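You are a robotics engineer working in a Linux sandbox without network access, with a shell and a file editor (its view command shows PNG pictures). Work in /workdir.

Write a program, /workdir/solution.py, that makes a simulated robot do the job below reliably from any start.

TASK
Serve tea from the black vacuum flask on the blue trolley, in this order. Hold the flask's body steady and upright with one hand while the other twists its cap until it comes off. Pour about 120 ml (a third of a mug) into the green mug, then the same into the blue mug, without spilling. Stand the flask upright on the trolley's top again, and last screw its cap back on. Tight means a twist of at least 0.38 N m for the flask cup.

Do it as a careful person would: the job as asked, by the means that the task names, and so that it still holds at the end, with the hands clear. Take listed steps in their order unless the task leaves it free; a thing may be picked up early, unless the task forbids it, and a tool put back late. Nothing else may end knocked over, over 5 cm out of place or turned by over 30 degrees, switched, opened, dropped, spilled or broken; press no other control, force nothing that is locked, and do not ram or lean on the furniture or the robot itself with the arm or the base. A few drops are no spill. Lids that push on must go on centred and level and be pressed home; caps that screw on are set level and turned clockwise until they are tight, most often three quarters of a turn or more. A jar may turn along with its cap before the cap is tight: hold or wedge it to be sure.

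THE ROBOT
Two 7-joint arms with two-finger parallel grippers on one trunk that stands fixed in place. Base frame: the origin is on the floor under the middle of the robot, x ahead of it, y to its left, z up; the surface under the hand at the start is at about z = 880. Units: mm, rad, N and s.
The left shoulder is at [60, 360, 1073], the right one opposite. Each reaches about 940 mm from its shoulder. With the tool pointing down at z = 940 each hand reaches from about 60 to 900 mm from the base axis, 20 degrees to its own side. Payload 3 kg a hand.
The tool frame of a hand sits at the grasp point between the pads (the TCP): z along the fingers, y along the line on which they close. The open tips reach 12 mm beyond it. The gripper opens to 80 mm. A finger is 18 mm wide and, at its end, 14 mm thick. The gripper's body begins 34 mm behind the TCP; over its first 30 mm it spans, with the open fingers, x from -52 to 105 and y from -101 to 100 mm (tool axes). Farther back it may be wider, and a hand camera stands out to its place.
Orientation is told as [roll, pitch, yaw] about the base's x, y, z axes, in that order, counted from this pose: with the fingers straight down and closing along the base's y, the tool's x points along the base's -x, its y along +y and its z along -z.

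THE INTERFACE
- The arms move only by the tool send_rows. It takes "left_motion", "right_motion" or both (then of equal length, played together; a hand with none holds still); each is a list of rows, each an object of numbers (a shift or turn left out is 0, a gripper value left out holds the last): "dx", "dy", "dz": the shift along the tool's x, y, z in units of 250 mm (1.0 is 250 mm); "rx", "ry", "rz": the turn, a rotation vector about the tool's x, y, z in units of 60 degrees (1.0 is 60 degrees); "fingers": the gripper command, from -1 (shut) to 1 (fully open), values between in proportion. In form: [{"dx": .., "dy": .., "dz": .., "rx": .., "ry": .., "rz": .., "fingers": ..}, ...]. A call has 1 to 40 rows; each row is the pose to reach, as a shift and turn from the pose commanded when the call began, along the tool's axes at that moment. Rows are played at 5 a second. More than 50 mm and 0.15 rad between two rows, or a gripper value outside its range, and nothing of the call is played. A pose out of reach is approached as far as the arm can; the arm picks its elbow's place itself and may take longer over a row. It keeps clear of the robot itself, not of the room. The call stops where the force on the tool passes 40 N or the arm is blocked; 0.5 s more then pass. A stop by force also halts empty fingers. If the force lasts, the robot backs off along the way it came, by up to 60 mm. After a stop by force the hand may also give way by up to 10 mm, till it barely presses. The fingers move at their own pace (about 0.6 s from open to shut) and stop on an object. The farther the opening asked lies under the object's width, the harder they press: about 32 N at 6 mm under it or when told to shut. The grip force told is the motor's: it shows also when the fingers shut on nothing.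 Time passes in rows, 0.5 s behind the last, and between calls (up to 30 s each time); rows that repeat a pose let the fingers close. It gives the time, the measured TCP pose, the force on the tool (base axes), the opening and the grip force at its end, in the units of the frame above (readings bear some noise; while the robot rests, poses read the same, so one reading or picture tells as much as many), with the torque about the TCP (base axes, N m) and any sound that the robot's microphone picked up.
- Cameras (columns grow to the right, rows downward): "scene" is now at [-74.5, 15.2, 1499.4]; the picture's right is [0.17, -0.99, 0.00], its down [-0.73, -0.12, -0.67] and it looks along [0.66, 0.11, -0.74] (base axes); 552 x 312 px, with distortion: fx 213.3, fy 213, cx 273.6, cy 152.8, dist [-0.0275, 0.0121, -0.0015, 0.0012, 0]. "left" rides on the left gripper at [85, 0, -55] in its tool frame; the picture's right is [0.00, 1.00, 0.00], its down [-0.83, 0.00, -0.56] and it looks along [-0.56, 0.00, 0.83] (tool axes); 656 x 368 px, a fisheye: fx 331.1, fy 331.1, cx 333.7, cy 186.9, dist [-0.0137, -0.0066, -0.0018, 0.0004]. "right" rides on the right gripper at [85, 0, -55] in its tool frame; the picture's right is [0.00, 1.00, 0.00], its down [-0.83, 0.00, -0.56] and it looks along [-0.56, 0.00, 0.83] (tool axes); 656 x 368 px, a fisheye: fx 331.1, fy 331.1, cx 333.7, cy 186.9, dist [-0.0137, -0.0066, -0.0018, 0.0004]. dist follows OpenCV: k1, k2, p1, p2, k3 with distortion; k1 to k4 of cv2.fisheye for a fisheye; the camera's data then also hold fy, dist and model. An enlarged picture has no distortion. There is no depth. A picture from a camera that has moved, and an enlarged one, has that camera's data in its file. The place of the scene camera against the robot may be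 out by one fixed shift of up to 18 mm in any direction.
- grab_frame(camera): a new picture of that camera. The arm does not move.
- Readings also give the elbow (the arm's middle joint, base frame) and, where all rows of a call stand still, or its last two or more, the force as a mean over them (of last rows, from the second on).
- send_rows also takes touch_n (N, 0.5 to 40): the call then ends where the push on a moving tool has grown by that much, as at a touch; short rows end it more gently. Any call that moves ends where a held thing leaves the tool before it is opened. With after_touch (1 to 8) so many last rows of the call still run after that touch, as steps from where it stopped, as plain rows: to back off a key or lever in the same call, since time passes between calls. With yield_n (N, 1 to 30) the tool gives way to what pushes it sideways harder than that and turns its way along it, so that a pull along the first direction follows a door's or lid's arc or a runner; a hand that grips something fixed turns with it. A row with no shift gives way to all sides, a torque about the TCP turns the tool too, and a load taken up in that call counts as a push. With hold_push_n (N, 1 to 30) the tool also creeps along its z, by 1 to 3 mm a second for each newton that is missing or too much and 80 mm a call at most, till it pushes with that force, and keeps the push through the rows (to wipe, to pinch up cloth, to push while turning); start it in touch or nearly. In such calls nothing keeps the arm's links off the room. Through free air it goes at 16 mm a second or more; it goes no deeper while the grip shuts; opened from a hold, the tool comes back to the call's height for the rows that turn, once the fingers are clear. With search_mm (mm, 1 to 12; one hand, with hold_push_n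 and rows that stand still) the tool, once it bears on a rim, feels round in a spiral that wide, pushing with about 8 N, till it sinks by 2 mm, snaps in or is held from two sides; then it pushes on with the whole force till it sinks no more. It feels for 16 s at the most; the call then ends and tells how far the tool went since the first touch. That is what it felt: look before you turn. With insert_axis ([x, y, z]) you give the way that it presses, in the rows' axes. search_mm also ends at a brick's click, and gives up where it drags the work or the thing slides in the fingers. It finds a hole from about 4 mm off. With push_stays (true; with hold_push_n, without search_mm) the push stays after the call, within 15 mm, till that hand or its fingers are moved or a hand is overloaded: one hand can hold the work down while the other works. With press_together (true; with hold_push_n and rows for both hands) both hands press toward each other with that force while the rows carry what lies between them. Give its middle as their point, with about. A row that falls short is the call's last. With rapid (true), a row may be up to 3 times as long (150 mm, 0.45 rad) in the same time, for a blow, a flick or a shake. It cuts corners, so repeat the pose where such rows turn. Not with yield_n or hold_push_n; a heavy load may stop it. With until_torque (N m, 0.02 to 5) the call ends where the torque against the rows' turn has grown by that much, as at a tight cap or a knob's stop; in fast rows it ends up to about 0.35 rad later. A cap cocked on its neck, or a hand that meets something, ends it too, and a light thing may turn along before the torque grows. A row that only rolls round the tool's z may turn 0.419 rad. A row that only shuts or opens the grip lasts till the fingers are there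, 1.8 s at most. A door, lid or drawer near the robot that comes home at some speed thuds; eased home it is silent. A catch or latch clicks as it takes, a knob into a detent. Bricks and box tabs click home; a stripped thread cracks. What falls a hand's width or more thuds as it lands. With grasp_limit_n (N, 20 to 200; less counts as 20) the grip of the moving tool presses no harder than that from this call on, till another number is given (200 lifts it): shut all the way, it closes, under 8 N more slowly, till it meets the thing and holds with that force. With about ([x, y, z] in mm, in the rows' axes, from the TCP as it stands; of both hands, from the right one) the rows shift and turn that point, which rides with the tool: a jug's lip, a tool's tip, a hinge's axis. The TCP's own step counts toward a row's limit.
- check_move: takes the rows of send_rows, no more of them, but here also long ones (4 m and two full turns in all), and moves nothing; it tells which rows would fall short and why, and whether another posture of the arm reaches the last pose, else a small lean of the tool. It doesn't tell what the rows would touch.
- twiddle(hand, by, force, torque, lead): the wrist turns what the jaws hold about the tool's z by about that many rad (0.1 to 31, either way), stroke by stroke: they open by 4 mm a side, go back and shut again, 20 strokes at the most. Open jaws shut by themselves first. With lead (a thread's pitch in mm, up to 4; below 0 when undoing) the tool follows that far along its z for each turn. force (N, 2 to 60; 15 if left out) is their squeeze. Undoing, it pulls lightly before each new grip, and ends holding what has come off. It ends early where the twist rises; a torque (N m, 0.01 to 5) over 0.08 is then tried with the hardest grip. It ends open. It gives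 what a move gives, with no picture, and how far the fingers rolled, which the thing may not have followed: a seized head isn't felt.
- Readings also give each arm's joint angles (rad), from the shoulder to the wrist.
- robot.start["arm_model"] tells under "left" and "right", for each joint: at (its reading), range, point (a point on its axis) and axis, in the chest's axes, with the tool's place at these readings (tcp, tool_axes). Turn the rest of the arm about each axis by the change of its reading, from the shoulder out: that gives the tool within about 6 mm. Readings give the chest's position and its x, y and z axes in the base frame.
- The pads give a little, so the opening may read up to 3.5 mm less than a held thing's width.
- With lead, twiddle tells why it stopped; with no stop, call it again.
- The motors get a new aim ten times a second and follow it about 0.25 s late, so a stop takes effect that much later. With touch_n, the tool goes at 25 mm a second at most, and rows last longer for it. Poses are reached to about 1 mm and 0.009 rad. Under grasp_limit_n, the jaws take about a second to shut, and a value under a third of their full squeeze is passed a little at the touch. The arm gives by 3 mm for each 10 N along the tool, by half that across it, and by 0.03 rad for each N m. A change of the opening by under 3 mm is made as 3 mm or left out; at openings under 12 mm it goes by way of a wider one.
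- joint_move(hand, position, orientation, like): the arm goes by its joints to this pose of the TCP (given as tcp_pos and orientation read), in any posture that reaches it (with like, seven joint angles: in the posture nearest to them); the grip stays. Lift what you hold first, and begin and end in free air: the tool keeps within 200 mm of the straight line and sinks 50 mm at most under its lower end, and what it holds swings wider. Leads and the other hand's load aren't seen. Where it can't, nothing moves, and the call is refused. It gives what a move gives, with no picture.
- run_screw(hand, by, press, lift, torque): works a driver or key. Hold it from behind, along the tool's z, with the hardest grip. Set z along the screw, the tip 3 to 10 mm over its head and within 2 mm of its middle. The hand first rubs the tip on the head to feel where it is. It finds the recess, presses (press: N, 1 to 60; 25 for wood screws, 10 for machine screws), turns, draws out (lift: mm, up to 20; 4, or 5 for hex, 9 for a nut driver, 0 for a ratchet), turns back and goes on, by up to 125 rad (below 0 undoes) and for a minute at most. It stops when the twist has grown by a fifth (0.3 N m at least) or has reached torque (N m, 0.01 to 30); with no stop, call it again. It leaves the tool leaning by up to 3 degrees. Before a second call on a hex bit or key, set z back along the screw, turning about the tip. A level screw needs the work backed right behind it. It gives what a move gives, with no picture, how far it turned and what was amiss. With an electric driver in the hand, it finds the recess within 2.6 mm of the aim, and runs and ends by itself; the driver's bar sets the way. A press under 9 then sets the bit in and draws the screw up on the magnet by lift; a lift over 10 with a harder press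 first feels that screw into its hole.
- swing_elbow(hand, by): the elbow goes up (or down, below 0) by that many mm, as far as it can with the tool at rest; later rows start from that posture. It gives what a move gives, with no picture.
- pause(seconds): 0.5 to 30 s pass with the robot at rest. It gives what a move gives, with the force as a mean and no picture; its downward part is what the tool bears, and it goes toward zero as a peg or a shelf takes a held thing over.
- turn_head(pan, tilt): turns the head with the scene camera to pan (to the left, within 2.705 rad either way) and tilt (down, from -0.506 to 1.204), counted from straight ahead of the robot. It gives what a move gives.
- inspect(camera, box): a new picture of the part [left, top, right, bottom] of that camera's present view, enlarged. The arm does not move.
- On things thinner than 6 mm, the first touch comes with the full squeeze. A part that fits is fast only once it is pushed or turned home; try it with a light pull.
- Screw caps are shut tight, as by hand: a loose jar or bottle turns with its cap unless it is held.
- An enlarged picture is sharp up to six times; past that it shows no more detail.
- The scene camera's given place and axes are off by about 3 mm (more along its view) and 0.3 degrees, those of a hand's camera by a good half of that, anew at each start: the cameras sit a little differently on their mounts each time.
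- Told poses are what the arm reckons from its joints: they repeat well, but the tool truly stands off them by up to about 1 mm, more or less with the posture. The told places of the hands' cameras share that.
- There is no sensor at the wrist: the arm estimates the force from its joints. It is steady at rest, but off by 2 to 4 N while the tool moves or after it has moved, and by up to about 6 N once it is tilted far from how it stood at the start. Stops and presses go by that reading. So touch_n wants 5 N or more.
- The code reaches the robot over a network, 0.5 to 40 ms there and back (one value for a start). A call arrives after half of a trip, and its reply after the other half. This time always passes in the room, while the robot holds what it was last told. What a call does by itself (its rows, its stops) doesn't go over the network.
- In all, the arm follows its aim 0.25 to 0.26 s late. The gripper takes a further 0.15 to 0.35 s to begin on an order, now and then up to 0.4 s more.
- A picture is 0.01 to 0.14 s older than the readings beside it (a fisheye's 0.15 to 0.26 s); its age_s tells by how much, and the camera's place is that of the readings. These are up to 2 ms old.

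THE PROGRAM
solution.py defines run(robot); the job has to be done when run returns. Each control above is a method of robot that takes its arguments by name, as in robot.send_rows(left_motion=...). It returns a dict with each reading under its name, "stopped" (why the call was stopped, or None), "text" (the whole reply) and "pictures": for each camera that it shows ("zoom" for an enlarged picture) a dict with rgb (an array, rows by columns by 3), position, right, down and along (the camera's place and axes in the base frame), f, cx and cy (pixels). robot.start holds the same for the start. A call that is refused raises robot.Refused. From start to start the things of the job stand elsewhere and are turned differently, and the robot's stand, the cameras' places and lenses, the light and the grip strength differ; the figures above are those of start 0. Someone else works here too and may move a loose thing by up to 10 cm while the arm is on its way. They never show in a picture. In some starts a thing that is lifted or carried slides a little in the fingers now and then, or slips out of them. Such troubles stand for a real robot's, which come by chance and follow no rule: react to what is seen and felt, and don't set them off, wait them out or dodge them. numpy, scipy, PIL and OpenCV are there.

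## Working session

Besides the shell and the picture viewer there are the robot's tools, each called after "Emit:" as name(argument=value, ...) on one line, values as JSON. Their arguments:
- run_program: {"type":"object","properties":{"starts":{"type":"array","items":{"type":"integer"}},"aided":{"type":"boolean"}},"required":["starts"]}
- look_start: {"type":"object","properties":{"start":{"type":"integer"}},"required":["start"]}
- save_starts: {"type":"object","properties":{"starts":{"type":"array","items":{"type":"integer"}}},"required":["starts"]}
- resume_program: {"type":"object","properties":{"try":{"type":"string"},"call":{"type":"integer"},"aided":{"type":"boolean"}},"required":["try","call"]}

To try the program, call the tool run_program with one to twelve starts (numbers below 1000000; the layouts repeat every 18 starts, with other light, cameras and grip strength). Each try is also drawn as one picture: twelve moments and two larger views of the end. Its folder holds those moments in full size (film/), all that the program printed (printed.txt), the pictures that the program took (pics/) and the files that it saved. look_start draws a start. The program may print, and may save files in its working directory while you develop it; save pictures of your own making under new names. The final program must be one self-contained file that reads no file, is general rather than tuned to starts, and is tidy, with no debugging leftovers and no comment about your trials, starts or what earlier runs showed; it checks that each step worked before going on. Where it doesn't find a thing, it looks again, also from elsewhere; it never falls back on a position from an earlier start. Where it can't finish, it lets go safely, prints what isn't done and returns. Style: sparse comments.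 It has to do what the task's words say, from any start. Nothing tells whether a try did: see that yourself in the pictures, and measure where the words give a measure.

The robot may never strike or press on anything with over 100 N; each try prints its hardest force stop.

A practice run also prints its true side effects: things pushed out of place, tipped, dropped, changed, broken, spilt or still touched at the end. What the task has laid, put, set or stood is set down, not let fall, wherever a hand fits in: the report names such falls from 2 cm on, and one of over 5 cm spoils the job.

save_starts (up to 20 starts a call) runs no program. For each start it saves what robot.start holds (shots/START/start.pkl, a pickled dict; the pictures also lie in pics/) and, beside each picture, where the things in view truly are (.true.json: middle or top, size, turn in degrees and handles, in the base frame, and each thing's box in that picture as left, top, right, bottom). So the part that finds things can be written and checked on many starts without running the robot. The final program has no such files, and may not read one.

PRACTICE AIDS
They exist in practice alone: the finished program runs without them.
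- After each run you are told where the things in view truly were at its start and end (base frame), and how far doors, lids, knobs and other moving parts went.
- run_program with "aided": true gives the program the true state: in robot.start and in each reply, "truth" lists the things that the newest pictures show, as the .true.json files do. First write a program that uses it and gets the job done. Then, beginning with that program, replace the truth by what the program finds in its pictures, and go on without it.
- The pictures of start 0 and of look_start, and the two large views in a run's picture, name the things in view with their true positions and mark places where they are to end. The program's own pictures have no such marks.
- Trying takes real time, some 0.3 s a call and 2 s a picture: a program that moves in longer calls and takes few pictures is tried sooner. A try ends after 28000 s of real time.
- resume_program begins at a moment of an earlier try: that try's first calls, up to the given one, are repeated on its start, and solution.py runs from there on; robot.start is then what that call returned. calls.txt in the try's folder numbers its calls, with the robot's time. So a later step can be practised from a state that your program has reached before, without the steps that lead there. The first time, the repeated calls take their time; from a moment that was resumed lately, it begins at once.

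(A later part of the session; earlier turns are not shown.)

```bash
cd /workdir/dev; sed -n 1,380p src/d_job.py
```

```text
# The robot

class Unfinished(Exception):
    pass


def as_row(base, pose):
    shift, turn = base[1].T @ (pose[0] - base[0]) / 250, rotvec(base[1].T @ pose[1]) / np.radians(60)
    return dict(zip(("dx", "dy", "dz", "rx", "ry", "rz"), map(float, (*shift, *turn))))


class Body:
    def __init__(self, robot):
        self.robot, self.now, self.mounts = robot, robot.start, {}
        self.arms = {hand: Arm(robot.start, hand) for hand in ("left", "right")}
        for hand in self.arms:
            self.calibrated(hand, robot.start["pictures"][hand])

    def call(self, name, **args):
        reply = getattr(self.robot, name)(**args)
        if "left_tcp_pos" in reply:
            self.now = reply
        return reply

    def read(self, hand, key):
        return np.array(self.now[f"{hand}_{key}"], float)

    def joints(self, hand):
        return self.read(hand, "joint angles")

    def pose(self, hand):
        turn = Rotation.from_euler("xyz", self.read(hand, "orientation"))
        return self.read(hand, "tcp_pos"), turn.as_matrix() @ HOME_AXES

    def holds(self, hand):
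        return 60 < self.read(hand, "opening") < 77

    def calibrated(self, camera, picture):
        pic = {**picture, **{k: np.array(picture[k], float) for k in ("position", "right", "down", "along")}}
        if camera in self.arms:
            tool, opening = self.pose(camera), self.read(camera, "opening")
            if self.mounts.get(camera) is None and opening > 78:
                self.mounts[camera] = mount_shift({**pic, "position": placed(CAMERA, tool)}, tool, opening)
            if self.mounts.get(camera) is not None:
                pic["position"] = placed(CAMERA + self.mounts[camera], tool)
        return pic

    def grab(self, camera):
        return self.calibrated(camera, self.call("grab_frame", camera=camera)["pictures"][camera])

    def look(self, camera):
        self.call("pause", seconds=0.5)
        return self.grab(camera)

    def zoom(self, camera, box):
        return self.calibrated(camera, self.call("inspect", camera=camera, box=box)["pictures"]["zoom"])

    def send(self, hand, rows, **args):
        stopped = self.call("send_rows", **{f"{hand}_motion": rows}, **args)["stopped"]
        if stopped and "left the tool" in stopped:
            self.call("pause", seconds=1)
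        return stopped

    def play(self, hand, poses, **args):
        """Moves through the poses; returns why it was stopped, or None."""
        poses = steps(self.pose(hand), poses[0], 45, 0.13) + poses[1:]
        for k in range(0, len(poses), 40):
            base = self.pose(hand)
            stopped = self.send(hand, [as_row(base, p) for p in poses[k:k + 40]], **args)
            if stopped:
                return stopped
        return None

    def go(self, hand, pose, mm=40.0, rad=0.12, within=4.0):
        for _ in range(3):
            stopped = self.play(hand, steps(self.pose(hand), pose, mm, rad))
            if stopped or close(self.pose(hand), pose, within, within / 100 + 0.003):
                break
        if not close(self.pose(hand), pose, max(within, 4), max(within, 4) / 100):
            raise Unfinished(f"the {hand} hand was held up ({stopped or 'out of reach'})")

    def feel(self, hand, pose, newtons):
        """Moves slowly to the pose; True where it touches something on the way."""
        return bool(self.play(hand, steps(self.pose(hand), pose, 4, 0.04), touch_n=newtons))

    def grip(self, hand, shut):
        self.send(hand, [{"fingers": -1 if shut else 1}] * 2)

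    def roll(self, wrist, step=0.38, rise=0.0, **args):
        """Turns the left hand about its own axis until its last joint reads the given angle."""
        turn = (self.joints("left")[6] - wrist) / np.radians(60)
        n = int(np.clip(np.ceil(abs(turn) * np.radians(60) / step), 1, 40))
        return self.send("left", [{"rz": turn * k / n, "dz": -rise / 250 * k / n} for k in range(1, n + 1)], **args)


# The job

class TeaService(Body):
    def __init__(self, robot):
        super().__init__(robot)
        self.trolley = self.lookout = self.home = None
        self.hold, self.steepest = Hold(), 0.0
        self.flask_lifted = self.in_corner = self.cap_loose = False

    def flask(self):
        return self.hold.flask(self.pose("right"))

    def tilt(self):
        return float(np.degrees(np.arccos(self.flask()[1][2, 2])))

    def right_side(self):
        """The right arm and the flask as obstacles to the left arm."""
        return self.hold.balls(self.arms["right"], self.joints("right"))

    def planner(self, hand):
        return self.arms[hand], self.joints(hand), self.trolley

    def cap_way_from(self, start):
        return partial(cap_way, self.trolley, self.flask()[0][:2], start)

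    def cap_in_reach(self, xy, _=None):
        seat, arm = cap_pose(self.trolley, xy), self.arms["left"]
        return arm.margin(arm.trace(self.joints("left"), [raised(seat, 100), raised(seat, 50), seat])) > 0.3

    def suits_flask(self, xy, obstacles):
        """Whether the left hand can work the cap, and fetch it, with the flask stood at a place."""
        cap, way = self.trolley.things.get("cap"), partial(cap_way, self.trolley, xy, None)
        return self.cap_in_reach(xy) and (cap is None or leaves_room(self.trolley, cap, obstacles)
                                          and plan_cap_grip(*self.planner("left"), cap, way, obstacles, 4) is not None)

    def park_left(self):
        self.go("left", self.lookout, within=60)

    def left_view(self, xy, distances, obstacles, dislike, tried):
        """A view of a place on the top for the left camera, if possible from a side not tried yet; or None."""
        def cost(bearing, eye):
            return dislike(bearing, eye) + 3 * sum(abs(bearing - b) < 0.5 for b in tried)
        return plan_view(*self.planner("left"), self.pose("left"), xy, distances, obstacles, cost)

    def look_from(self, view, tried):
        if view:
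            tried.append(view[0])
            self.play("left", steps(self.pose("left"), view[1], 40, 0.12))
        return self.look("left")

    def look_round(self, xy, tried):
        """A picture of a place on the top, past the right arm."""
        target, obstacles = self.trolley.point(xy, 60)[None], self.right_side()

        def hidden(_, eye):
            return max(0.0, 45 - sight_gap(eye, target, obstacles)[0]) / 20
        return self.look_from(self.left_view(xy, [450, 510], obstacles, hidden, tried), tried)

    def view_of_pour(self, pour, path, tried=()):
        def off_side(bearing, _):
            aside = abs(wrapped(bearing - pour.bearing - np.pi))
            return 0.6 * abs(aside - 0.7) + 2 * (aside > 1.8)
        obstacles = np.vstack([self.hold.balls(self.arms["right"], q) for q in path[6:]])
        return self.left_view(pour.mug, [360, 420, 480], obstacles, off_side, tried)

    # Finding things

    def find_trolley(self):
        for pan in (0.0, 0.5, -0.5):
            self.call("turn_head", pan=pan, tilt=0.72)
            found = trolley_in(self.look("scene"), 600 * heading(pan) + ROUGH_TOP * UP, 600)
            if found:
                break
        else:
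            raise Unfinished("the trolley is not in sight")
        trolley = self.trolley = Trolley(*found)
        self.lookout = view_pose(trolley.point(trolley.centre - [45, 0], 40), -np.pi / 2, 540, 1.08, 0.47)
        self.go("right", (trolley.point(trolley.centre - [80, 320], 450), self.pose("right")[1]), within=30)
        self.park_left()
        pic = self.look("left")
        trolley.centre, trolley.turn = trolley_in(pic, trolley.point(trolley.centre), 400) or found
        rims = [fit_rim(self.zoom("left", box_round(pic, rim, 65)), rim) for rim in self.note_mugs(pic).values()]
        heights = [rim[2] - RIM_H for rim, share in rims if share > 0.7]
        trolley.top = np.mean(heights or [trolley.top])

    def last_seen(self, name):
        return self.trolley.things.get(name, self.trolley.centre)

    def note_mugs(self, pic):
        seen = mugs_in(pic, self.trolley.point(self.trolley.centre, RIM_H), 310)
        seen = {colour: rim for colour, rim in seen.items() if self.trolley.overhang(rim[:2]) < 15}
        self.trolley.things.update({colour: rim[:2] for colour, rim in seen.items()})
        return seen

    def cap_seen_at(self, pic, guess):
        seen = cap_in(self.zoom("left", box_round(pic, guess, 90)), guess, self.trolley.top)
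        if seen:
            self.trolley.things["cap"], self.trolley.cap_axis = seen[0][:2], seen[1]
        return seen is not None

    def note_cap(self, pic):
        """Looks closely at the likeliest places for the cap; True where it is seen."""
        trolley = self.trolley
        places = trolley.places(trolley.centre, 5, 10)
        for colour in COLOURS:
            places = places[np.linalg.norm(places - trolley.things[colour], axis=1) > MUG_R + CAP_R - 10]
        middles = np.c_[places, np.full(len(places), trolley.top + CAP_R)]
        places = places[sight_gap(pic["position"], middles, self.right_side()) > -10]
        return any(self.cap_seen_at(pic, guess) for guess in cap_guesses(pic, places, trolley.top))

    def note_things(self):
        pic = self.look("left")
        seen = set(self.note_mugs(pic))
        return seen | {"cap"} if self.cap_loose and not self.holds("left") and self.note_cap(pic) else seen

    def moved_since(self, before):
        return any(apart(xy, before.get(name, np.inf)) > 10 for name, xy in self.trolley.things.items())

    def find_things(self):
        """Looks over the top from the lookout, and from elsewhere for a mug that is not seen; returns what is seen."""
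        seen, tried = self.note_things(), {colour: [] for colour in COLOURS}
        for colour in COLOURS * 3:
            if colour not in seen:
                seen |= set(self.note_mugs(self.look_round(self.last_seen(colour), tried[colour])))
        if any(tried.values()):
            self.park_left()
        if not all(colour in self.trolley.things for colour in COLOURS):
            raise Unfinished("a mug is not in sight")
        return seen

    def find_cap(self):
        """Looks for the cap from the lookout, then from elsewhere; True where it is seen."""
        self.leave_top()
        self.park_left()
        seen, tried = "cap" in self.note_things(), []
        for near in (self.last_seen("cap"), self.trolley.centre) * 2:
            if not seen:
                seen = self.note_cap(self.look_round(near, tried))
                self.park_left()
        return seen

    def find_flask(self, by_hand, tried):
        trolley = self.trolley
        if by_hand:
            pic = self.look_round(trolley.centre, tried)
            self.park_left()
        else:
            pic = self.zoom("scene", box_round(self.look("scene"), trolley.point(trolley.centre, 80), 380))
        places = trolley.places(trolley.centre, 4, -15)
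        return flask_from_above(pic, np.c_[places, np.full(len(places), trolley.top)])

    # Taking, carrying and standing the flask

    def take_flask(self):
        foot, tried = None, []
        for attempt in range(8):
            if foot is None:
                foot = self.find_flask(attempt % 2, tried)
            if foot is not None:
                foot = self.reach_for_flask(foot)
            if self.holds("right"):
                self.home = self.flask()[0][:2]
                return
        raise Unfinished("the flask was not found or could not be gripped")

    def reach_for_flask(self, foot):
        """Tries to grip the flask from the side; returns where it was last seen, or None."""
        trolley, arm, things = self.trolley, self.arms["right"], dict(self.trolley.things)
        plan = plan_grasp(arm, trolley, foot[:2])
        if plan is None:
            return None
        azimuth, standoff = plan
        tool = Hold().tool(upright(foot[:2], trolley.top, azimuth))
        room, entry = min(10, hand_gap(trolley, tool, standoff) - 5), backed(tool, standoff)
        posture = arm.trace(SIDE_POSTURE, [entry, raised(entry, 150), raised(entry, 290)])
        self.call("joint_move", hand="right", position=list(raised(entry, 290)[0]),
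                  orientation=[0, -np.pi / 2, azimuth], like=list(SIDE_POSTURE if posture is None else posture[-1]))
        self.go("right", raised(entry, 150), mm=30)
        self.note_things()
        if not self.moved_since(things):
            self.go("right", entry, mm=25)
            for distance, leeway in ((75, 45), (9, 15)):
                expected, foot = foot, flask_ahead(self.look("right"), foot, 140)
                if foot is None or apart(foot, expected) > leeway:
                    break
                tool = Hold().tool(upright(foot[:2], trolley.top, azimuth))
                if hand_gap(trolley, tool, standoff) < room:
                    break
                self.go("right", backed(tool, max(distance, 55)), mm=25, within=1.0)
            else:
                if not self.feel("right", backed(tool, 9), 9) and self.close_on_flask():
                    return foot
                self.grip("right", False)
                self.go("right", backed(tool, 55), mm=10)
            self.go("right", entry, mm=25)
        self.go("right", raised(entry, 290))
        return foot

    def close_on_flask(self):
        """Centres the open right hand on the standing flask and grips it."""
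        pic, tool = self.look("right"), self.pose("right")
        seen = flask_in_hand(pic, tool, 3.0)
        if seen is None:
            return False
        point, axis = seen
        self.hold = Hold()
        standing = upright(placed(point - 48 * axis, tool)[:2], self.trolley.top, bearing_of(tool[1][:, 2]))
        self.go("right", self.hold.tool(standing), mm=5, rad=0.04, within=0.8)
        self.grip("right", True)
        return self.holds("right")

    def check_hold(self):
        """Notes how the flask sits in the fingers; False where that is not seen."""
        seen = flask_in_hand(self.grab("right"), self.pose("right"), 0.7)
        if not self.holds("right"):
            raise Unfinished("the flask has left the hand")
        if seen:
            depth, lean = seen[0][2], np.arcsin(seen[1][2])
            if abs(depth - self.hold.depth) > 1.5 or abs(lean - self.hold.lean) > 0.03:
                self.hold = Hold(self.hold.height, depth, lean)
        return seen is not None

    def move_flask(self, poses):
        return self.play("right", [self.hold.tool(f) for f in poses])

    def carry(self, poses):
        """Moves the flask a little at a time. Where it sinks, it is stood, gripped anew and False is returned."""
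        self.flask_lifted = True
        loads = [-self.read("right", "wrist_force")[2]]
        for k in range(0, len(poses), 2):
            self.check_hold()
            stopped = self.move_flask(poses[k:k + 2])
            loads.append(-self.read("right", "wrist_force")[2])
            if stopped or loads[-1] < max(loads[-4:]) - 6.5:
                self.hold = self.hold.slid(np.clip(self.flask()[0][2] - self.trolley.top, 0, CLEARANCE))
                self.stand_nearby()
                return False
        if not close(self.flask(), poses[-1], 12, 0.08):
            raise Unfinished("the right arm could not follow its path")
        return True

    def way_to_stand(self, near, *tests):
        """A place for the flask that passes the first of the tests that any place passes, and the way there."""
        self.check_hold()
        for suits in tests:
            spot = plan_stand(*self.planner("right"), self.hold, self.flask(), near, suits)
            if spot:
                return spot, flask_way(self.trolley, self.hold, self.flask(), raised(spot, CLEARANCE))
        raise Unfinished("there is no free place for the flask")

    def put_down(self, spot):
        """Lowers the flask until the top bears it, lets it settle and grips it again."""
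        self.check_hold()
        self.go("right", self.hold.tool(raised(spot, CLEARANCE)), mm=6, rad=0.04, within=1.5)
        p, R = self.pose("right")
        lowest, before = (self.trolley.point(p[:2], GRIP_H - 7), R), np.inf
        while before - self.pose("right")[0][2] > 3:
            before = self.pose("right")[0][2]
            if not self.feel("right", lowest, 6) and before == p[2]:
                raise Unfinished("the flask did not meet the top")
        self.flask_lifted = False
        self.grip("right", False)
        if not self.close_on_flask():
            raise Unfinished("the flask could not be gripped again")

    def stand_nearby(self):
        spot, way = self.way_to_stand(self.flask()[0][:2], lambda *_: True)
        self.move_flask(way)
        self.put_down(spot)

    def stand_flask(self):
        """Stands the flask near its old place, where the left hand can work the cap."""
        for _ in range(6):
            self.find_things()
            things = dict(self.trolley.things)
            spot, way = self.way_to_stand(self.home, self.suits_flask, self.cap_in_reach)
            if self.carry(way):
                self.note_things()
                if not self.moved_since(things):
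                    return self.put_down(spot)
        raise Unfinished("the flask could not be carried to a free place")

    def make_room(self):
```

```bash
cd /workdir/dev; sed -n 380,744p src/d_job.py
```

```text
    def make_room(self):
        """Stands the flask in the near right corner, out of the left hand's way; False where that is done already."""
        if self.in_corner:
            return False
        self.in_corner = True
        self.leave_top()
        self.park_left()
        self.home = placed(np.r_[55 - MAT_HALF, 0], upright(self.trolley.centre, 0, self.trolley.turn))[:2]
        self.stand_flask()
        return True

    # The cap

    def over_cap(self, seat, height):
        """The left hand's pose at a height over the cap's seat, turned as it is now."""
        return seat[0] + height * UP, down_axes(bearing_of(self.pose("left")[1][:, 0]))

    def grip_on_neck(self, seat, height):
        """Opens the fingers, brings them round the cap on the neck and shuts them; True where the cap is there."""
        if self.read("left", "opening") < 78:
            self.grip("left", False)
        if self.feel("left", self.over_cap(seat, height), 10):
            self.send("left", [{"dz": -6 / 250}])
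        self.grip("left", True)
        return self.holds("left")

    def carry_cap(self, way):
        """Moves the cap along a way; False where it has slipped out."""
        self.play("left", through([self.pose("left"), *way], 20, 0.12))
        if self.holds("left") and not close(self.pose("left"), way[-1], 10, 0.1):
            raise Unfinished("the left hand was held up")
        return self.holds("left")

    def lift_cap(self, rest, height):
        """Lifts the gripped cap off its rest. Where it slides in the fingers it is put back and False is returned."""
        self.play("left", steps(self.pose("left"), self.over_cap(rest, height), 8, 0.05))
        low = cap_hangs_low(self.look("left"), self.pose("left"))
        if low and self.holds("left"):
            self.feel("left", self.over_cap(rest, 0), 6)
        return self.holds("left") and not low

    def open_flask(self):
        self.find_trolley()
        self.find_things()
        self.take_flask()
        if not self.cap_in_reach(self.home):
            self.stand_flask()
        place = self.place_for_cap() or self.make_room() and self.place_for_cap()
        seat = cap_pose(self.trolley, self.flask()[0][:2])
        self.go("left", raised(seat, 80))
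        self.go("left", raised(seat, 48), within=1.5)
        if self.feel("left", seat, 10):
            raise Unfinished("the fingers do not pass the cap")
        self.twist_off(seat)
        if place and self.holds("left"):
            self.lower_cap(place, None)
        if self.holds("left"):
            self.park_left()
        else:
            self.find_cap()

    def twist_off(self, seat):
        """Unscrews the cap, with open fingers round it to begin with, and lifts it clear of the neck."""
        for stroke in range(8):
            self.roll(WRIST_CLOCKWISE)
            if not self.grip_on_neck(seat, 3 if stroke else 0):
                raise Unfinished("the cap is not between the fingers")
            self.roll(WRIST_CLOCKWISE + 0.3, step=0.05)
            self.roll(WRIST_ANTICLOCKWISE, step=0.3, rise=2.4, until_torque=0.5)
            if not self.holds("right"):
                raise Unfinished("the flask has left the hand")
            before = self.pose("left")[0][2]
            self.send("left", [{"dz": -2.5 / 250}, {"dz": -5 / 250}])
            if self.pose("left")[0][2] - before > 3:
                return self.lift_off_neck(seat)
            self.send("left", [{"dz": 5 / 250}])
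            self.grip("left", False)
        raise Unfinished("the cap does not come off")

    def lift_off_neck(self, seat):
        """Lifts the loose cap; where it slips it is taken again, unless it has fallen off the flask."""
        self.cap_loose = True
        for _ in range(4):
            if self.lift_cap(seat, 80):
                break
            if not self.grip_on_neck(seat, 4):
                self.grip("left", False)
                self.go("left", self.over_cap(seat, 80), mm=15)
                break
        else:
            self.cap_loose = False
            raise Unfinished("the cap keeps slipping")
        self.roll(WRIST_MIDDLE)

    def place_for_cap(self):
        swept = swept_in_serving(*self.planner("right"), self.hold, self.flask(), self.view_of_pour)
        place = plan_cap_place(*self.planner("left"), self.flask()[0][:2], self.cap_way_from(None),
                               self.right_side(), swept)
        return place and cap_grip(self.trolley, *place)

    def lower_cap(self, place, start):
        """Carries the cap to a place on the top and opens the fingers; False where it has slipped out on the way."""
        there = self.carry_cap(self.cap_way_from(start)(place))
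        if there:
            self.feel("left", raised(place, -6), 6)
            self.trolley.things["cap"] = place[0][:2]
        self.grip("left", False)
        return there

    def leave_top(self):
        """Opens the left hand and lifts it over the flask's height."""
        if self.read("left", "opening") < 78:
            self.grip("left", False)
        p, R = self.pose("left")
        if self.trolley and p[2] < self.trolley.top + 280:
            self.go("left", (np.r_[p[:2], max(p[2] + 45, self.trolley.top + 150)], R), mm=12, within=40)
            self.go("left", aloft(self.trolley, (p, R)), within=40)

    def azimuth_for_cap(self):
        xy, axis = self.trolley.things["cap"], self.trolley.cap_axis
        azimuths = wrapped(bearing_of(axis) + np.array([0, np.pi])) if lies(axis) else WRIST_AZIMUTHS
        way = self.cap_way_from(None) if axis[2] > 0.5 else lambda _: []
        return plan_cap_grip(*self.planner("left"), xy, way, self.right_side(), 0, azimuths)

    def pick_cap(self, azimuth, must_see):
        """Looks at the cap from close above and grips it; returns the grip, or None where it is not as it was."""
        trolley = self.trolley
        xy, axis = trolley.things["cap"], trolley.cap_axis
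        grip = cap_grip(trolley, xy, azimuth)
        self.go("left", aloft(trolley, grip))
        self.go("left", raised(grip, 115), mm=30)
        if not self.cap_seen_at(self.look("left"), trolley.point(xy, CAP_R)) and must_see:
            return None
        if apart(trolley.things["cap"], xy) > 12 or abs(axis @ trolley.cap_axis) < 0.95:
            return None
        if lies(axis):
            azimuth = bearing_of(trolley.cap_axis * (trolley.cap_axis @ heading(azimuth)))
        grip = cap_grip(trolley, trolley.things["cap"], azimuth, lies(axis))
        self.go("left", raised(grip, 48), mm=20, within=1.5)
        if self.feel("left", grip, 10):
            return None
        self.grip("left", True)
        return grip if self.holds("left") else None

    def tip_cap(self, grip):
        """Gives the fallen cap a quarter turn: at a free place it is taken aslant, leant over and let go."""
        trolley, axis = self.trolley, self.trolley.cap_axis
        place = plan_cap_place(*self.planner("left"), grip[0][:2], self.cap_way_from(grip), self.right_side(),
                               slants=SLANTS)
        if place is None:
            return False
        slants = SLANTS if axis @ grip[1][:, 0] > 0 else SLANTS[::-1]
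        rest, take, leave = (cap_grip(trolley, *place, lies(axis), slant) for slant in (0, *slants))
        if self.lower_cap(rest, grip):
            self.go("left", backed(rest, 12), mm=8)
            self.go("left", backed(take, 12), mm=8, rad=0.08)
            self.feel("left", take, 8)
            self.grip("left", True)
            over = trolley.point(place[0], 85)
            if self.carry_cap([(over, take[1]), (over, leave[1])]):
                self.feel("left", (over - 35 * UP, leave[1]), 6)
            self.grip("left", False)
            self.go("left", backed(self.pose("left"), 45), mm=10)
            self.go("left", raised(rest, 115), mm=20)
        return True

    def fetch_cap(self):
        """Brings the cap from the top to over the flask's neck; one that has fallen over is first set right."""
        for attempt in range(10):
            azimuth = self.azimuth_for_cap() if self.find_cap() else None
            grip = azimuth is not None and self.pick_cap(azimuth, attempt < 2)
            if grip and self.trolley.cap_axis[2] > 0.5:
                if self.carry_cap(self.cap_way_from(None)(grip)[::-1]):
                    return
            elif (azimuth is None or grip and not self.tip_cap(grip)) and not self.make_room():
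                break
        raise Unfinished("the cap was not found or could not be gripped")

    def seat_cap(self, seat):
        """Lowers the held cap over the neck, feeling round where it bears on the lip; True where it sits level."""
        def on_lip():
            return self.holds("left") and self.pose("left")[0][2] > seat[0][2] + 16
        if not self.carry_cap([self.over_cap(seat, 80)]):
            return False
        self.roll(WRIST_ANTICLOCKWISE)
        self.play("left", [self.over_cap(seat, 78)])
        self.feel("left", self.over_cap(seat, -8), 12)
        if on_lip():
            self.send("left", [{}] * 5, hold_push_n=8, search_mm=7)
        if not on_lip() and self.grip_on_neck(seat, 4) and not on_lip():
            return True
        self.lift_off_neck(seat)
        return False

    def twist(self):
        return (self.read("left", "wrist_torque")[2] - self.read("right", "wrist_torque")[2]) / 2

    def twist_on(self, seat):
        """Turns the seated cap clockwise until it is tight; False where it binds too early to be on its thread."""
        turned, slack = 0.0, self.twist()
        for _ in range(6):
            before, hardest = self.joints("left")[6], 0.0
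            if self.roll(WRIST_CLOCKWISE, step=0.105, hold_push_n=5, until_torque=0.3):
                for _ in range(10):
                    self.send("left", [{"rz": 0.06}] * 2)
                    hardest = max(hardest, self.twist() - slack)
                    if hardest > 0.58:
                        break
            turned += before - self.joints("left")[6]
            if hardest > (0.58 if turned < 2 * np.pi else 0.46):
                print(f"Cap: turned {np.degrees(turned):.0f} degrees, up to {hardest:.2f} N m")
                return turned > 1.5 * np.pi
            self.grip("left", False)
            self.roll(WRIST_ANTICLOCKWISE)
            slack = self.twist()
            if not self.grip_on_neck(seat, 1):
                break
        raise Unfinished("the cap does not get tight")

    def close_flask(self):
        for _ in range(5):
            if not self.holds("left"):
                self.fetch_cap()
            seat = cap_pose(self.trolley, self.flask()[0][:2])
            if self.seat_cap(seat):
                self.cap_loose = False
                if self.twist_on(seat):
                    return
                self.grip("left", False)
                self.twist_off(seat)
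        raise Unfinished("the cap does not go on level")

    # Pouring

    def fill(self, colour):
        tried = []
        for _ in range(8):
            if colour not in self.find_things():
                raise Unfinished("the mug is not in sight")
            self.check_hold()
            if self.hold.depth > GRIP_DEPTH + 2.5:
                self.stand_nearby()
            things = dict(self.trolley.things)
            plan = plan_pour(*self.planner("right"), self.hold, self.flask(), things[colour], self.view_of_pour)
            if plan is None:
                raise Unfinished("the mug is out of reach")
            pour, path = plan
            if not self.carry(flask_way(self.trolley, self.hold, self.flask(), pour.at(0))):
                continue
            self.note_things()
            if self.moved_since(things) or not self.carry(pour.between(0, FIRST_TILT, 3.6)):
                continue
            pic, amount = self.look_from(self.view_of_pour(pour, path, tried), tried), None
            if colour in self.note_mugs(pic) and not self.moved_since(things):
                amount = self.pour_portion(pour, pic, self.trolley.things[colour])
            self.park_left()
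            self.carry(pour.between(FIRST_TILT, 0, 3.6))
            if amount is not None:
                print(f"The {colour} mug: {amount:.0f} ml")
                if abs(amount - PORTION) > 25:
                    raise Unfinished("the amount is not right")
                return
        raise Unfinished("the flask could not be brought over the mug")

    def aim_lip(self, pour, rim, pic):
        """The pour set right for how the flask now sits in the hand."""
        slide = flask_slide(pic, self.flask()) if self.check_hold() else None
        if slide is not None and abs(slide) > 6:
            self.hold = self.hold.slid(-slide)
        return Pour(self.trolley, self.hold, rim[:2], pour.bearing, pour.hand_side)

    def pour_portion(self, pour, pic, mug):
        """Pours from the first tilt and back to it; returns what is in the mug, or None where it was lost from view."""
        box = box_round(pic, self.trolley.point(mug, 75), 85)
        pic = self.zoom("left", box)
        rim, share = fit_rim(pic, self.trolley.point(mug, RIM_H))
        amount = tea_in(pic, rim, self.flask()) if share > 0.6 else None
        for _ in range(3):
            if amount is None or amount > PORTION - 14 or self.steepest == LAST_TILT:
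                break
            pour = self.let_run(pour, rim, box, amount)
            self.move_flask(pour.between(self.tilt(), max(FIRST_TILT, self.tilt() - 12), 4))
            self.call("pause", seconds=1)
            self.check_hold()
            amount = tea_in(self.zoom("left", box), rim, self.flask())
        self.move_flask(pour.between(self.tilt(), FIRST_TILT, 3))
        return amount

    def let_run(self, pour, rim, box, amount):
        """Tilts on until the mug has nearly its portion; returns the pour as last aimed."""
        tilt, then, step, running = self.tilt(), self.now["t"] - 1, 0.0, False
        while tilt < LAST_TILT:
            pic = self.zoom("left", box)
            seen = tea_in(pic, rim, self.flask())
            if seen is None:
                break
            rate = max(0.0, seen - amount) / max(0.3, self.now["t"] - then)
            amount, then, running = max(amount, seen), self.now["t"], running or rate > 0
            if amount + 0.35 * rate > PORTION - 12:
                break
            if rate < 3:
                before = self.tilt()
                pour = self.aim_lip(pour, rim, pic)
                tilt += self.tilt() - before
            dry_step = float(np.clip((max(74, self.steepest - 4) - tilt) / 2, 1, 4))
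            step = stream_step(amount, rate, step) if running else dry_step
            tilt = min(LAST_TILT, tilt + step)
            self.steepest = max(self.steepest, tilt)
            if self.move_flask([pour.at(tilt)]):
                break
        return pour

    # The end

    def clear_left(self):
        if self.cap_loose and self.holds("left"):
            place = self.place_for_cap()
            if place is None:
                raise Unfinished("there is no free place for the cap")
            self.go("left", (np.r_[self.pose("left")[0][:2], self.trolley.top + 305], self.pose("left")[1]), mm=15)
            self.lower_cap(place, None)
        self.leave_top()

    def clear_right(self):
        if self.flask_lifted and self.holds("right"):
            self.stand_nearby()
        if self.holds("right"):
            foot = self.flask()[0]
            self.grip("right", False)
            self.go("right", backed(self.pose("right"), 85), mm=8)
            pic = self.look("right")
            self.go("right", raised(self.pose("right"), 150), mm=25, within=30)
            if not self.cap_loose and flask_ahead(pic, foot, 40) is None:
                raise Unfinished("the flask is not seen standing with its cap on")


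def stream_step(amount, rate, last_step):
    """Degrees to tilt further to keep up a thin stream; near the end each step is given time to show."""
    if amount > PORTION - 35 and last_step > 0.25:
        return 0.0
    wanted = np.clip((PORTION - amount) / 4, 6, 14)
    return float(np.clip((wanted - rate) / 16 + wanted / 30, 0, 1))


def run(robot):
    job = TeaService(robot)
    left_undone = ["take the cap off", *(f"pour into the {colour} mug" for colour in COLOURS), "stand the flask",
                   "screw the cap on", "take the right hand away", "take the left hand away"]

    def done(step, action, *args):
        try:
            action(*args)
        except (Unfinished, robot.Refused) as why:
            print(f"Could not {step}: {why}")
            return False
        left_undone.remove(step)
        return True

    if done("take the cap off", job.open_flask):
        all(done(f"pour into the {colour} mug", job.fill, colour) for colour in COLOURS)
        if done("stand the flask", job.stand_flask):
            done("screw the cap on", job.close_flask)
    done("take the left hand away", job.clear_left)
    done("take the right hand away", job.clear_right)
    print("Not done: " + "; ".join(left_undone) if left_undone else "Tea is served.")
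```

```bash
cd /workdir/dev; cat src/z_spy.py; cat sum.py; cat build.sh; cat mk.sh
```

```text
# ---- development wrapper
import pickle as _pickle, traceback as _tb
np.set_printoptions(precision=2, suppress=True, linewidth=200)
_out = open('dev.txt', 'w')
def _say(*a): print(*a, file=_out); _out.flush()
class Spy:
    def __init__(self, robot):
        self.r = robot; self.start = robot.start; self.Refused = robot.Refused
        self.n = 0; self.last = {}; self.rel = {}; self.log = []; self.t = 0
        self.note('start', robot.start, {})
    def __getattr__(self, name):
        def f(**a):
            r = getattr(self.r, name)(**a); self.n += 1
            self.note(name, r, a)
            return r
        return f
    def note(self, name, r, a):
        if r.get('stopped'): _say(f'      #{self.n} {name} t={r.get("t")} STOP', r['stopped'][:120])
        for l in r['text'].split('\n'):
            if not l.startswith(('left','right','chest','head','t:','stopped','truth','hardest','stops so')) and l.strip() and name not in ('grab_frame', 'inspect', 'start'): _say(f'      #{self.n} TEXT', l[:200])
        if 'left_tcp_pos' not in r: return
        self.t = r['t']
        self.log.append({k: v for k, v in r.items() if k not in ('pictures', 'text', 'arm_model')} | {'n': self.n, 'call': name, 'args': a})
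        T = r.get('truth') or []
        ms = [t for t in T if t['name'] == 'enamel mug']
        for t in T:
            if 'centre' not in t: continue
            key = t['name']
            if key == 'enamel mug':
                if len(ms) != 2: continue
                key += str(ms.index(t))
            c = np.array(t['centre'])
            hand = {'vacuum flask': 'right', 'flask cup': 'left'}.get(key)
            if hand and r[hand + '_gripper_force'] > 5 and 55 < r[hand + '_opening'] < 76:
                R = Rotation.from_euler('xyz', r[hand + '_orientation']).as_matrix() @ HOME_AXES; rel = R.T @ (c - r[hand + '_tcp_pos'])
                if key not in self.rel or np.linalg.norm(rel - self.rel[key]) > 2.5:
                    _say(f'      #{self.n} t={r["t"]} HELD {key} {rel} tilt {t.get("tilt")} at {c} open {r[hand + "_opening"]} force {r[hand + "_gripper_force"]}'); self.rel[key] = rel
                self.last[key] = c
            else:
                self.rel.pop(key, None)
                if key not in self.last or np.linalg.norm(c - self.last[key]) > 4:
                    _say(f'      #{self.n} t={r["t"]} {"MOVED" if key in self.last else "AT"} {key} {self.last.get(key)} -> {c} yaw {t.get("yaw")} tilt {t.get("tilt")}; L {r["left_tcp_pos"]} R {r["right_tcp_pos"]}'); self.last[key] = c
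_spy = [None]
def _fmt(v):
    if isinstance(v, (float, np.floating)): return f'{v:.2f}'
    if isinstance(v, (tuple, list)): return '(' + ', '.join(map(_fmt, v[:4])) + ')'
    if isinstance(v, dict): return '{' + ', '.join(f'{k}: {_fmt(x)}' for k, x in v.items()) + '}'
    if isinstance(v, Pour): return f'Pour{np.degrees([v.bearing, v.hand_side])}'
    if isinstance(v, np.ndarray) and v.ndim > 1: return '..'
    return str(v)
def _wrap(f, name, enter=False):
    def g(*a, **k):
        if enter: _say(f'#{_spy[0].n} t={_spy[0].t} > {name}')
        try: r = f(*a, **k)
        except Exception as e:
            if enter: _say(f'#{_spy[0].n} ! {name} {e!r}')
            raise
        if name == 'flask_slide' and (r is None or abs(r) <= 6): return r
        if not enter or r is not None: _say(f'   #{_spy[0].n} t={_spy[0].t} {name} = {_fmt(r)}')
        return r
    return g
for _n in ('mount_shift', 'trolley_in', 'mugs_in', 'flask_from_above', 'flask_ahead', 'flask_slide', 'cap_hangs_low', 'plan_grasp', 'plan_stand', 'plan_pour', 'plan_view', 'cap_in', 'plan_cap_place'):
    globals()[_n] = _wrap(globals()[_n], _n)
_ci = cap_in; _fc = fit_cap; _fits = []
def fit_cap(*a):
    r = _fc(*a); _fits.append(r[0]); return r
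def cap_in(pic, guess, top):
    g = _fits[-1:]; _fits.clear(); r = _ci(pic, guess, top); _say('      guess', guess, np.array(g), 'scores', np.array(_fits[1::2])); _fits.clear(); return r
_fh = flask_in_hand; _fl = [None]
def flask_in_hand(pic, tool, play):
    r = _fh(pic, tool, play); v = None if r is None else np.r_[r[0], 60*r[1]]
    if v is None or _fl[0] is None or np.abs(v - _fl[0]).max() > 1.5: _say(f'   #{_spy[0].n} t={_spy[0].t} flask_in_hand = {_fmt(r)}'); _fl[0] = v
    return r
_ts = stream_step
def stream_step(amount, rate, last):
    s = _ts(amount, rate, last); R = Rotation.from_euler('xyz', _spy[0].log[-1]['right_orientation']).as_matrix() @ HOME_AXES
    _say(f'   #{_spy[0].n} t={_spy[0].t} tilt {np.degrees(np.arccos(-R[2, 0])):.1f} ml {amount:.0f} rate {rate:.0f} step {s:.2f}'); return s
for _n in ('find_trolley', 'take_flask', 'reach_for_flask', 'close_on_flask', 'carry', 'put_down', 'stand_nearby', 'stand_flask', 'twist_off', 'seat_cap', 'twist_on', 'fill', 'pour_portion', 'let_run', 'clear_left', 'clear_right', 'lower_cap', 'fetch_cap', 'find_cap', 'pick_cap', 'tip_cap', 'azimuth_for_cap', 'make_room', 'lift_off_neck', 'lift_cap', 'grip_on_neck'):
    setattr(TeaService, _n, _wrap(getattr(TeaService, _n), _n, True))
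_fm = TeaService.take_flask
def _take(self):
    _say('top', self.trolley.top); return _fm(self)
TeaService.take_flask = _take
_run = run
def run(robot):
    _spy[0] = spy = Spy(robot)
    try: _run(spy)
    except Exception:
        _say(_tb.format_exc()); raise
    finally: _pickle.dump(spy.log, open('log.pkl', 'wb'))
import sys, re
for run in sys.argv[1:]:
    print('==', run); rel = {}; lines = open(run + '/dev.txt').read().split('\n'); held = None
    for l in lines:
        s = l.strip()
        if re.search(r'cap_in = None|= False|= None| ! |Traceback|Error|MOVED|TEXT|left the tool|blocked|passed|> stand_nearby', s):
            if re.search(r'mouth_shift = None|cap_hangs_low = False', s): continue
            print('  ', s[:190])
        elif 'HELD' in s:
            v = [float(x) for x in re.search(r'\[([^]]*)\]', s).group(1).split()]
            if ('cup' in s and (abs(v[0]) > 2.5 or abs(v[2] - 7) > 3.5)) or ('vacuum' in s and (abs(v[0] - 3) > 5 or abs(v[2] - 5) > 3)): print('  ', s[:150])
#!/bin/sh
cd /workdir/dev/src
if [ "$1" = dev ]; then cat a_*.py b_*.py c_*.py d_*.py z_*.py > ../../solution.py; else cat a_*.py b_*.py c_*.py d_*.py > ../../solution.py; fi
cd /workdir; python3 -m pyflakes solution.py 2>/dev/null; python3 -c "import ast; ast.parse(open('solution.py').read())"; wc -l solution.py; awk 'length > 120 {print FILENAME": "FNR" "length}' dev/src/[a-d]_*.py
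#!/bin/sh
# mk.sh test.py : library + spy + a test's run()
cd /workdir/dev/src
cat a_*.py b_*.py c_*.py d_*.py > ../../solution.py
cat ../$1 >> ../../solution.py
cat z_*.py >> ../../solution.py
```

```bash
cd /workdir/dev; ./build.sh dev
```

```text
1650 solution.py
```

Emit:
run_program(starts=[34,36], aided=true)

```text
start 34: the program ran to its end; ended at 334 s after 434 calls; force stops 0; side effects: none; picture: runs/025_start34/film.png
truly, at the start (base frame, mm): vacuum flask middle [538.0, -232.0, 1002.0], turned 10.0 degrees; enamel mug middle [333.0, -23.0, 923.0], turned 4.0 degrees; enamel mug middle [720.0, 97.0, 923.0], turned 5.0 degrees; hoist trolley top top [550.0, -70.0, 883.0], turned 90.0 degrees; flask cup middle [538.0, -232.0, 1102.0], turned 10.0 degrees
truly, at the end (base frame, mm): vacuum flask middle [499.0, -192.0, 1002.0], turned 11.0 degrees; enamel mug middle [333.0, -23.0, 923.0], turned 4.0 degrees; enamel mug middle [720.0, 97.0, 923.0], turned 5.0 degrees; hoist trolley top top [550.0, -70.0, 883.0], turned 90.0 degrees; flask cup middle [499.0, -192.0, 1102.0], turned 117.0 degrees
truly, parts that move: hoist trolley top drawer slides from 0 (shut) to 396 (open) mm: 0 at the start, 0 to 0 on the way, 0 at the end
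The green mug: 120 ml
The blue mug: 115 ml
Cap: turned 344 degrees, up to 0.74 N m
Tea is served.

start 36: the program ran to its end; ended at 374 s after 454 calls; force stops 0; side effects: none; picture: runs/025_start36/film.png
truly, at the start (base frame, mm): vacuum flask middle [475.0, -66.0, 1002.0], turned -3.0 degrees; enamel mug middle [492.0, 143.0, 923.0], turned -106.0 degrees; enamel mug middle [735.0, 83.0, 923.0], turned 1.0 degrees; hoist trolley top top [650.0, -20.0, 883.0], turned 90.0 degrees; flask cup middle [475.0, -66.0, 1102.0], turned -3.0 degrees
truly, at the end (base frame, mm): vacuum flask middle [441.0, -171.0, 1002.0], turned -13.0 degrees; enamel mug middle [492.0, 143.0, 923.0], turned -106.0 degrees; enamel mug middle [735.0, 83.0, 923.0], turned 1.0 degrees; hoist trolley top top [650.0, -20.0, 883.0], turned 90.0 degrees; flask cup middle [441.0, -171.0, 1102.0], turned 106.0 degrees
The green mug: 119 ml
The blue mug: 122 ml
Cap: turned 349 degrees, up to 0.66 N m
Tea is served.
```

```bash
cd /workdir; python3 dev/sum.py runs/025_start*; grep -n "guess\|cap_in" runs/025_start*/dev.txt
```

```text
== runs/025_start34
   #35 t=32.3 MOVED flask cup [ 538. -232. 1102.] -> [ 538. -232. 1117.] yaw 10.0 tilt 0; L [503.8, 93.3, 1342.8] R [537.4, -237.8, 1019.9]
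   #37 t=33.3 MOVED flask cup [ 538. -232. 1117.] -> [ 521. -215. 1121.] yaw 10.0 tilt 0; L [503.9, 93.3, 1342.7] R [521.0, -220.6, 1023.9]
   #39 t=34.4 MOVED flask cup [ 521. -215. 1121.] -> [ 506. -200. 1122.] yaw 10.0 tilt 0; L [503.9, 93.2, 1342.7] R [505.6, -206.1, 1024.1]
   #41 t=35.4 MOVED flask cup [ 506. -200. 1122.] -> [ 498. -191. 1119.] yaw 10.0 tilt 0; L [503.7, 93.3, 1342.7] R [497.7, -197.0, 1021.3]
   #46 t=39.3 MOVED flask cup [ 498. -191. 1119.] -> [ 498. -192. 1102.] yaw 10.0 tilt 0; L [503.8, 93.3, 1342.8] R [498.3, -197.7, 1004.3]
== runs/025_start36
   #30 t=31.3 plan_view = None
   #30 t=31.3 plan_cap_place = None
   #36 t=44.4 MOVED flask cup [ 475.  -66. 1102.] -> [ 475.  -66. 1119.] yaw -3.0 tilt 0; L [615.5, 141.1, 1342.9] R [475.0, -71.8, 1022.5]
   #38 t=45.4 MOVED flask cup [ 475.  -66. 1119.] -> [ 468.  -87. 1121.] yaw -3.0 tilt 0; L [615.7, 141.1, 1342.8] R [468.5, -92.0, 1025.0]
   #40 t=46.5 MOVED flask cup [ 468.  -87. 1121.] -> [ 462. -109. 1121.] yaw -3.0 tilt 0; L [615.5, 141.2, 1343.0] R [462.0, -113.7, 1024.6]
   #42 t=47.6 MOVED flask cup [ 462. -109. 1121.] -> [ 455. -130. 1121.] yaw -3.0 tilt 0; L [615.5, 141.1, 1343.0] R [454.6, -134.8, 1024.6]
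   #44 t=48.6 MOVED flask cup [ 455. -130. 1121.] -> [ 447. -151. 1121.] yaw -3.0 tilt 0; L [615.5, 141.1, 1343.0] R [447.3, -155.3, 1024.4]
   #46 t=49.7 MOVED flask cup [ 447. -151. 1121.] -> [ 441. -172. 1120.] yaw -3.0 tilt 0; L [615.5, 141.2, 1343.1] R [441.3, -176.5, 1023.9]
   #53 t=54.5 MOVED flask cup [ 441. -172. 1120.] -> [ 441. -171. 1102.] yaw -3.0 tilt 0; L [615.4, 141.0, 1343.0] R [440.8, -176.4, 1005.4]
   #160 t=162.1 HELD vacuum flask [ 5.7   0.25 10.6 ] tilt 68 at [472.  35. 993.] open 71.1 force 35.9
   #233 t=194.8 HELD vacuum flask [10.52  0.26 13.93] tilt 20 at [ 466.   -3. 1026.] open 70.9 force 41.1
   #243 t=199.0 > stand_nearby
   #433 TEXT the left tool went since the first touch: [-2.4, -1.6, -46.7]
runs/025_start34/dev.txt:66:   #82 t=98.5 cap_in = ([460.2   28.8  915.29], [0. 0. 1.])
runs/025_start34/dev.txt:67:      guess [461.    30.   915.29] [0.76] scores [0.64 0.48 0.36 0.37 0.39 0.39]
runs/025_start34/dev.txt:71:   #85 t=101.3 cap_in = ([460.2   28.8  915.29], [0. 0. 1.])
runs/025_start34/dev.txt:72:      guess [461.    30.   915.29] [0.76] scores [0.67 0.47 0.37 0.36 0.4  0.42]
runs/025_start34/dev.txt:79:   #117 t=119.2 cap_in = ([460.2   28.6  915.29], [0. 0. 1.])
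runs/025_start34/dev.txt:80:      guess [461.    30.   915.29] [0.78] scores [0.65 0.46 0.35 0.37 0.37 0.39]
runs/025_start34/dev.txt:105:   #231 t=169.8 cap_in = ([459.6   28.8  915.29], [0. 0. 1.])
runs/025_start34/dev.txt:106:      guess [461.    30.   915.29] [0.81] scores [0.64 0.48 0.34 0.39 0.4  0.41]
runs/025_start34/dev.txt:113:   #263 t=187.8 cap_in = ([460.2   28.8  915.29], [0. 0. 1.])
runs/025_start34/dev.txt:114:      guess [461.    30.   915.29] [0.81] scores [0.72 0.52 0.38 0.4  0.42 0.42]
runs/025_start34/dev.txt:137:   #369 t=238.7 cap_in = ([459.6   28.6  915.29], [0. 0. 1.])
runs/025_start34/dev.txt:138:      guess [461.    30.   915.29] [0.78] scores [0.73 0.5  0.37 0.4  0.38 0.41]
runs/025_start34/dev.txt:143:   #387 t=249.0 cap_in = ([459.6   28.8  915.29], [0. 0. 1.])
runs/025_start34/dev.txt:144:      guess [461.    30.   915.29] [0.76] scores [0.64 0.47 0.35 0.34 0.4  0.42]
runs/025_start34/dev.txt:154:   #400 t=260.4 cap_in = ([459.6   28.8  915.29], [0. 0. 1.])
runs/025_start34/dev.txt:155:      guess [461.    30.   915.29] [0.75] scores [0.65 0.48 0.36 0.35 0.39 0.4 ]
runs/025_start34/dev.txt:160:   #405 t=267.9 cap_in = ([459.6   28.2  915.29], [0. 0. 1.])
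runs/025_start34/dev.txt:161:      guess [459.6   28.8  919.79] [] scores [0.65 0.47 0.43 0.44 0.42 0.41]
runs/025_start36/dev.txt:74:   #89 t=120.9 cap_in = ([599.4 -93.2 917.2], [0. 0. 1.])
runs/025_start36/dev.txt:75:      guess [600.  -92.  917.2] [0.71] scores [0.67 0.51 0.46 0.49 0.52 0.52]
runs/025_start36/dev.txt:79:   #92 t=123.8 cap_in = ([600.  -93.2 917.2], [0. 0. 1.])
runs/025_start36/dev.txt:80:      guess [600.  -92.  917.2] [0.72] scores [0.68 0.52 0.47 0.51 0.54 0.54]
runs/025_start36/dev.txt:88:   #112 t=135.6 cap_in = ([602.4 -83.4 921.7], [ 0.64 -0.77  0.05])
runs/025_start36/dev.txt:89:      guess [600.  -92.  917.2] [0.66] scores [0.44 0.39 0.39 0.45 0.39 0.43]
runs/025_start36/dev.txt:91:   #115 t=138.3 cap_in = ([602.4 -87.6 921.7], [ 0.4  -0.92 -0.05])
runs/025_start36/dev.txt:92:      guess [600.  -92.  917.2] [0.72] scores [0.47 0.42 0.39 0.46 0.39 0.48]
runs/025_start36/dev.txt:98:   #121 t=142.2 cap_in = ([601.2 -84.6 921.7], [ 0.59 -0.8   0.05])
runs/025_start36/dev.txt:99:      guess [600.  -92.  917.2] [0.67] scores [0.45 0.37 0.39 0.46 0.39 0.44]
runs/025_start36/dev.txt:129:   #242 t=199.0 cap_in = ([599.4 -93.2 917.2], [0. 0. 1.])
runs/025_start36/dev.txt:130:      guess [600.  -92.  917.2] [0.7] scores [0.66 0.53 0.5  0.53 0.54 0.54]
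runs/025_start36/dev.txt:148:   #272 t=224.5 cap_in = ([599.4 -92.6 917.2], [0. 0. 1.])
runs/025_start36/dev.txt:149:      guess [600.  -92.  917.2] [0.75] scores [0.62 0.45 0.53 0.53 0.48 0.52]
runs/025_start36/dev.txt:174:   #382 t=275.8 cap_in = ([600.  -92.6 917.2], [0. 0. 1.])
runs/025_start36/dev.txt:175:      guess [600.  -92.  917.2] [0.72] scores [0.67 0.53 0.42 0.48 0.51 0.52]
runs/025_start36/dev.txt:180:   #406 t=289.6 cap_in = ([600.  -92.6 917.2], [0. 0. 1.])
runs/025_start36/dev.txt:181:      guess [600.  -92.  917.2] [0.69] scores [0.7  0.54 0.46 0.49 0.52 0.52]
runs/025_start36/dev.txt:191:   #419 t=302.2 cap_in = ([600.  -92.6 917.2], [0. 0. 1.])
runs/025_start36/dev.txt:192:      guess [600.  -92.  917.2] [0.69] scores [0.73 0.51 0.47 0.47 0.54 0.54]
runs/025_start36/dev.txt:197:   #424 t=308.8 cap_in = ([601.8 -93.2 917.2], [0. 0. 1.])
runs/025_start36/dev.txt:198:      guess [600.  -92.6 921.7] [] scores [0.56 0.43 0.37 0.35 0.48 0.47]
```

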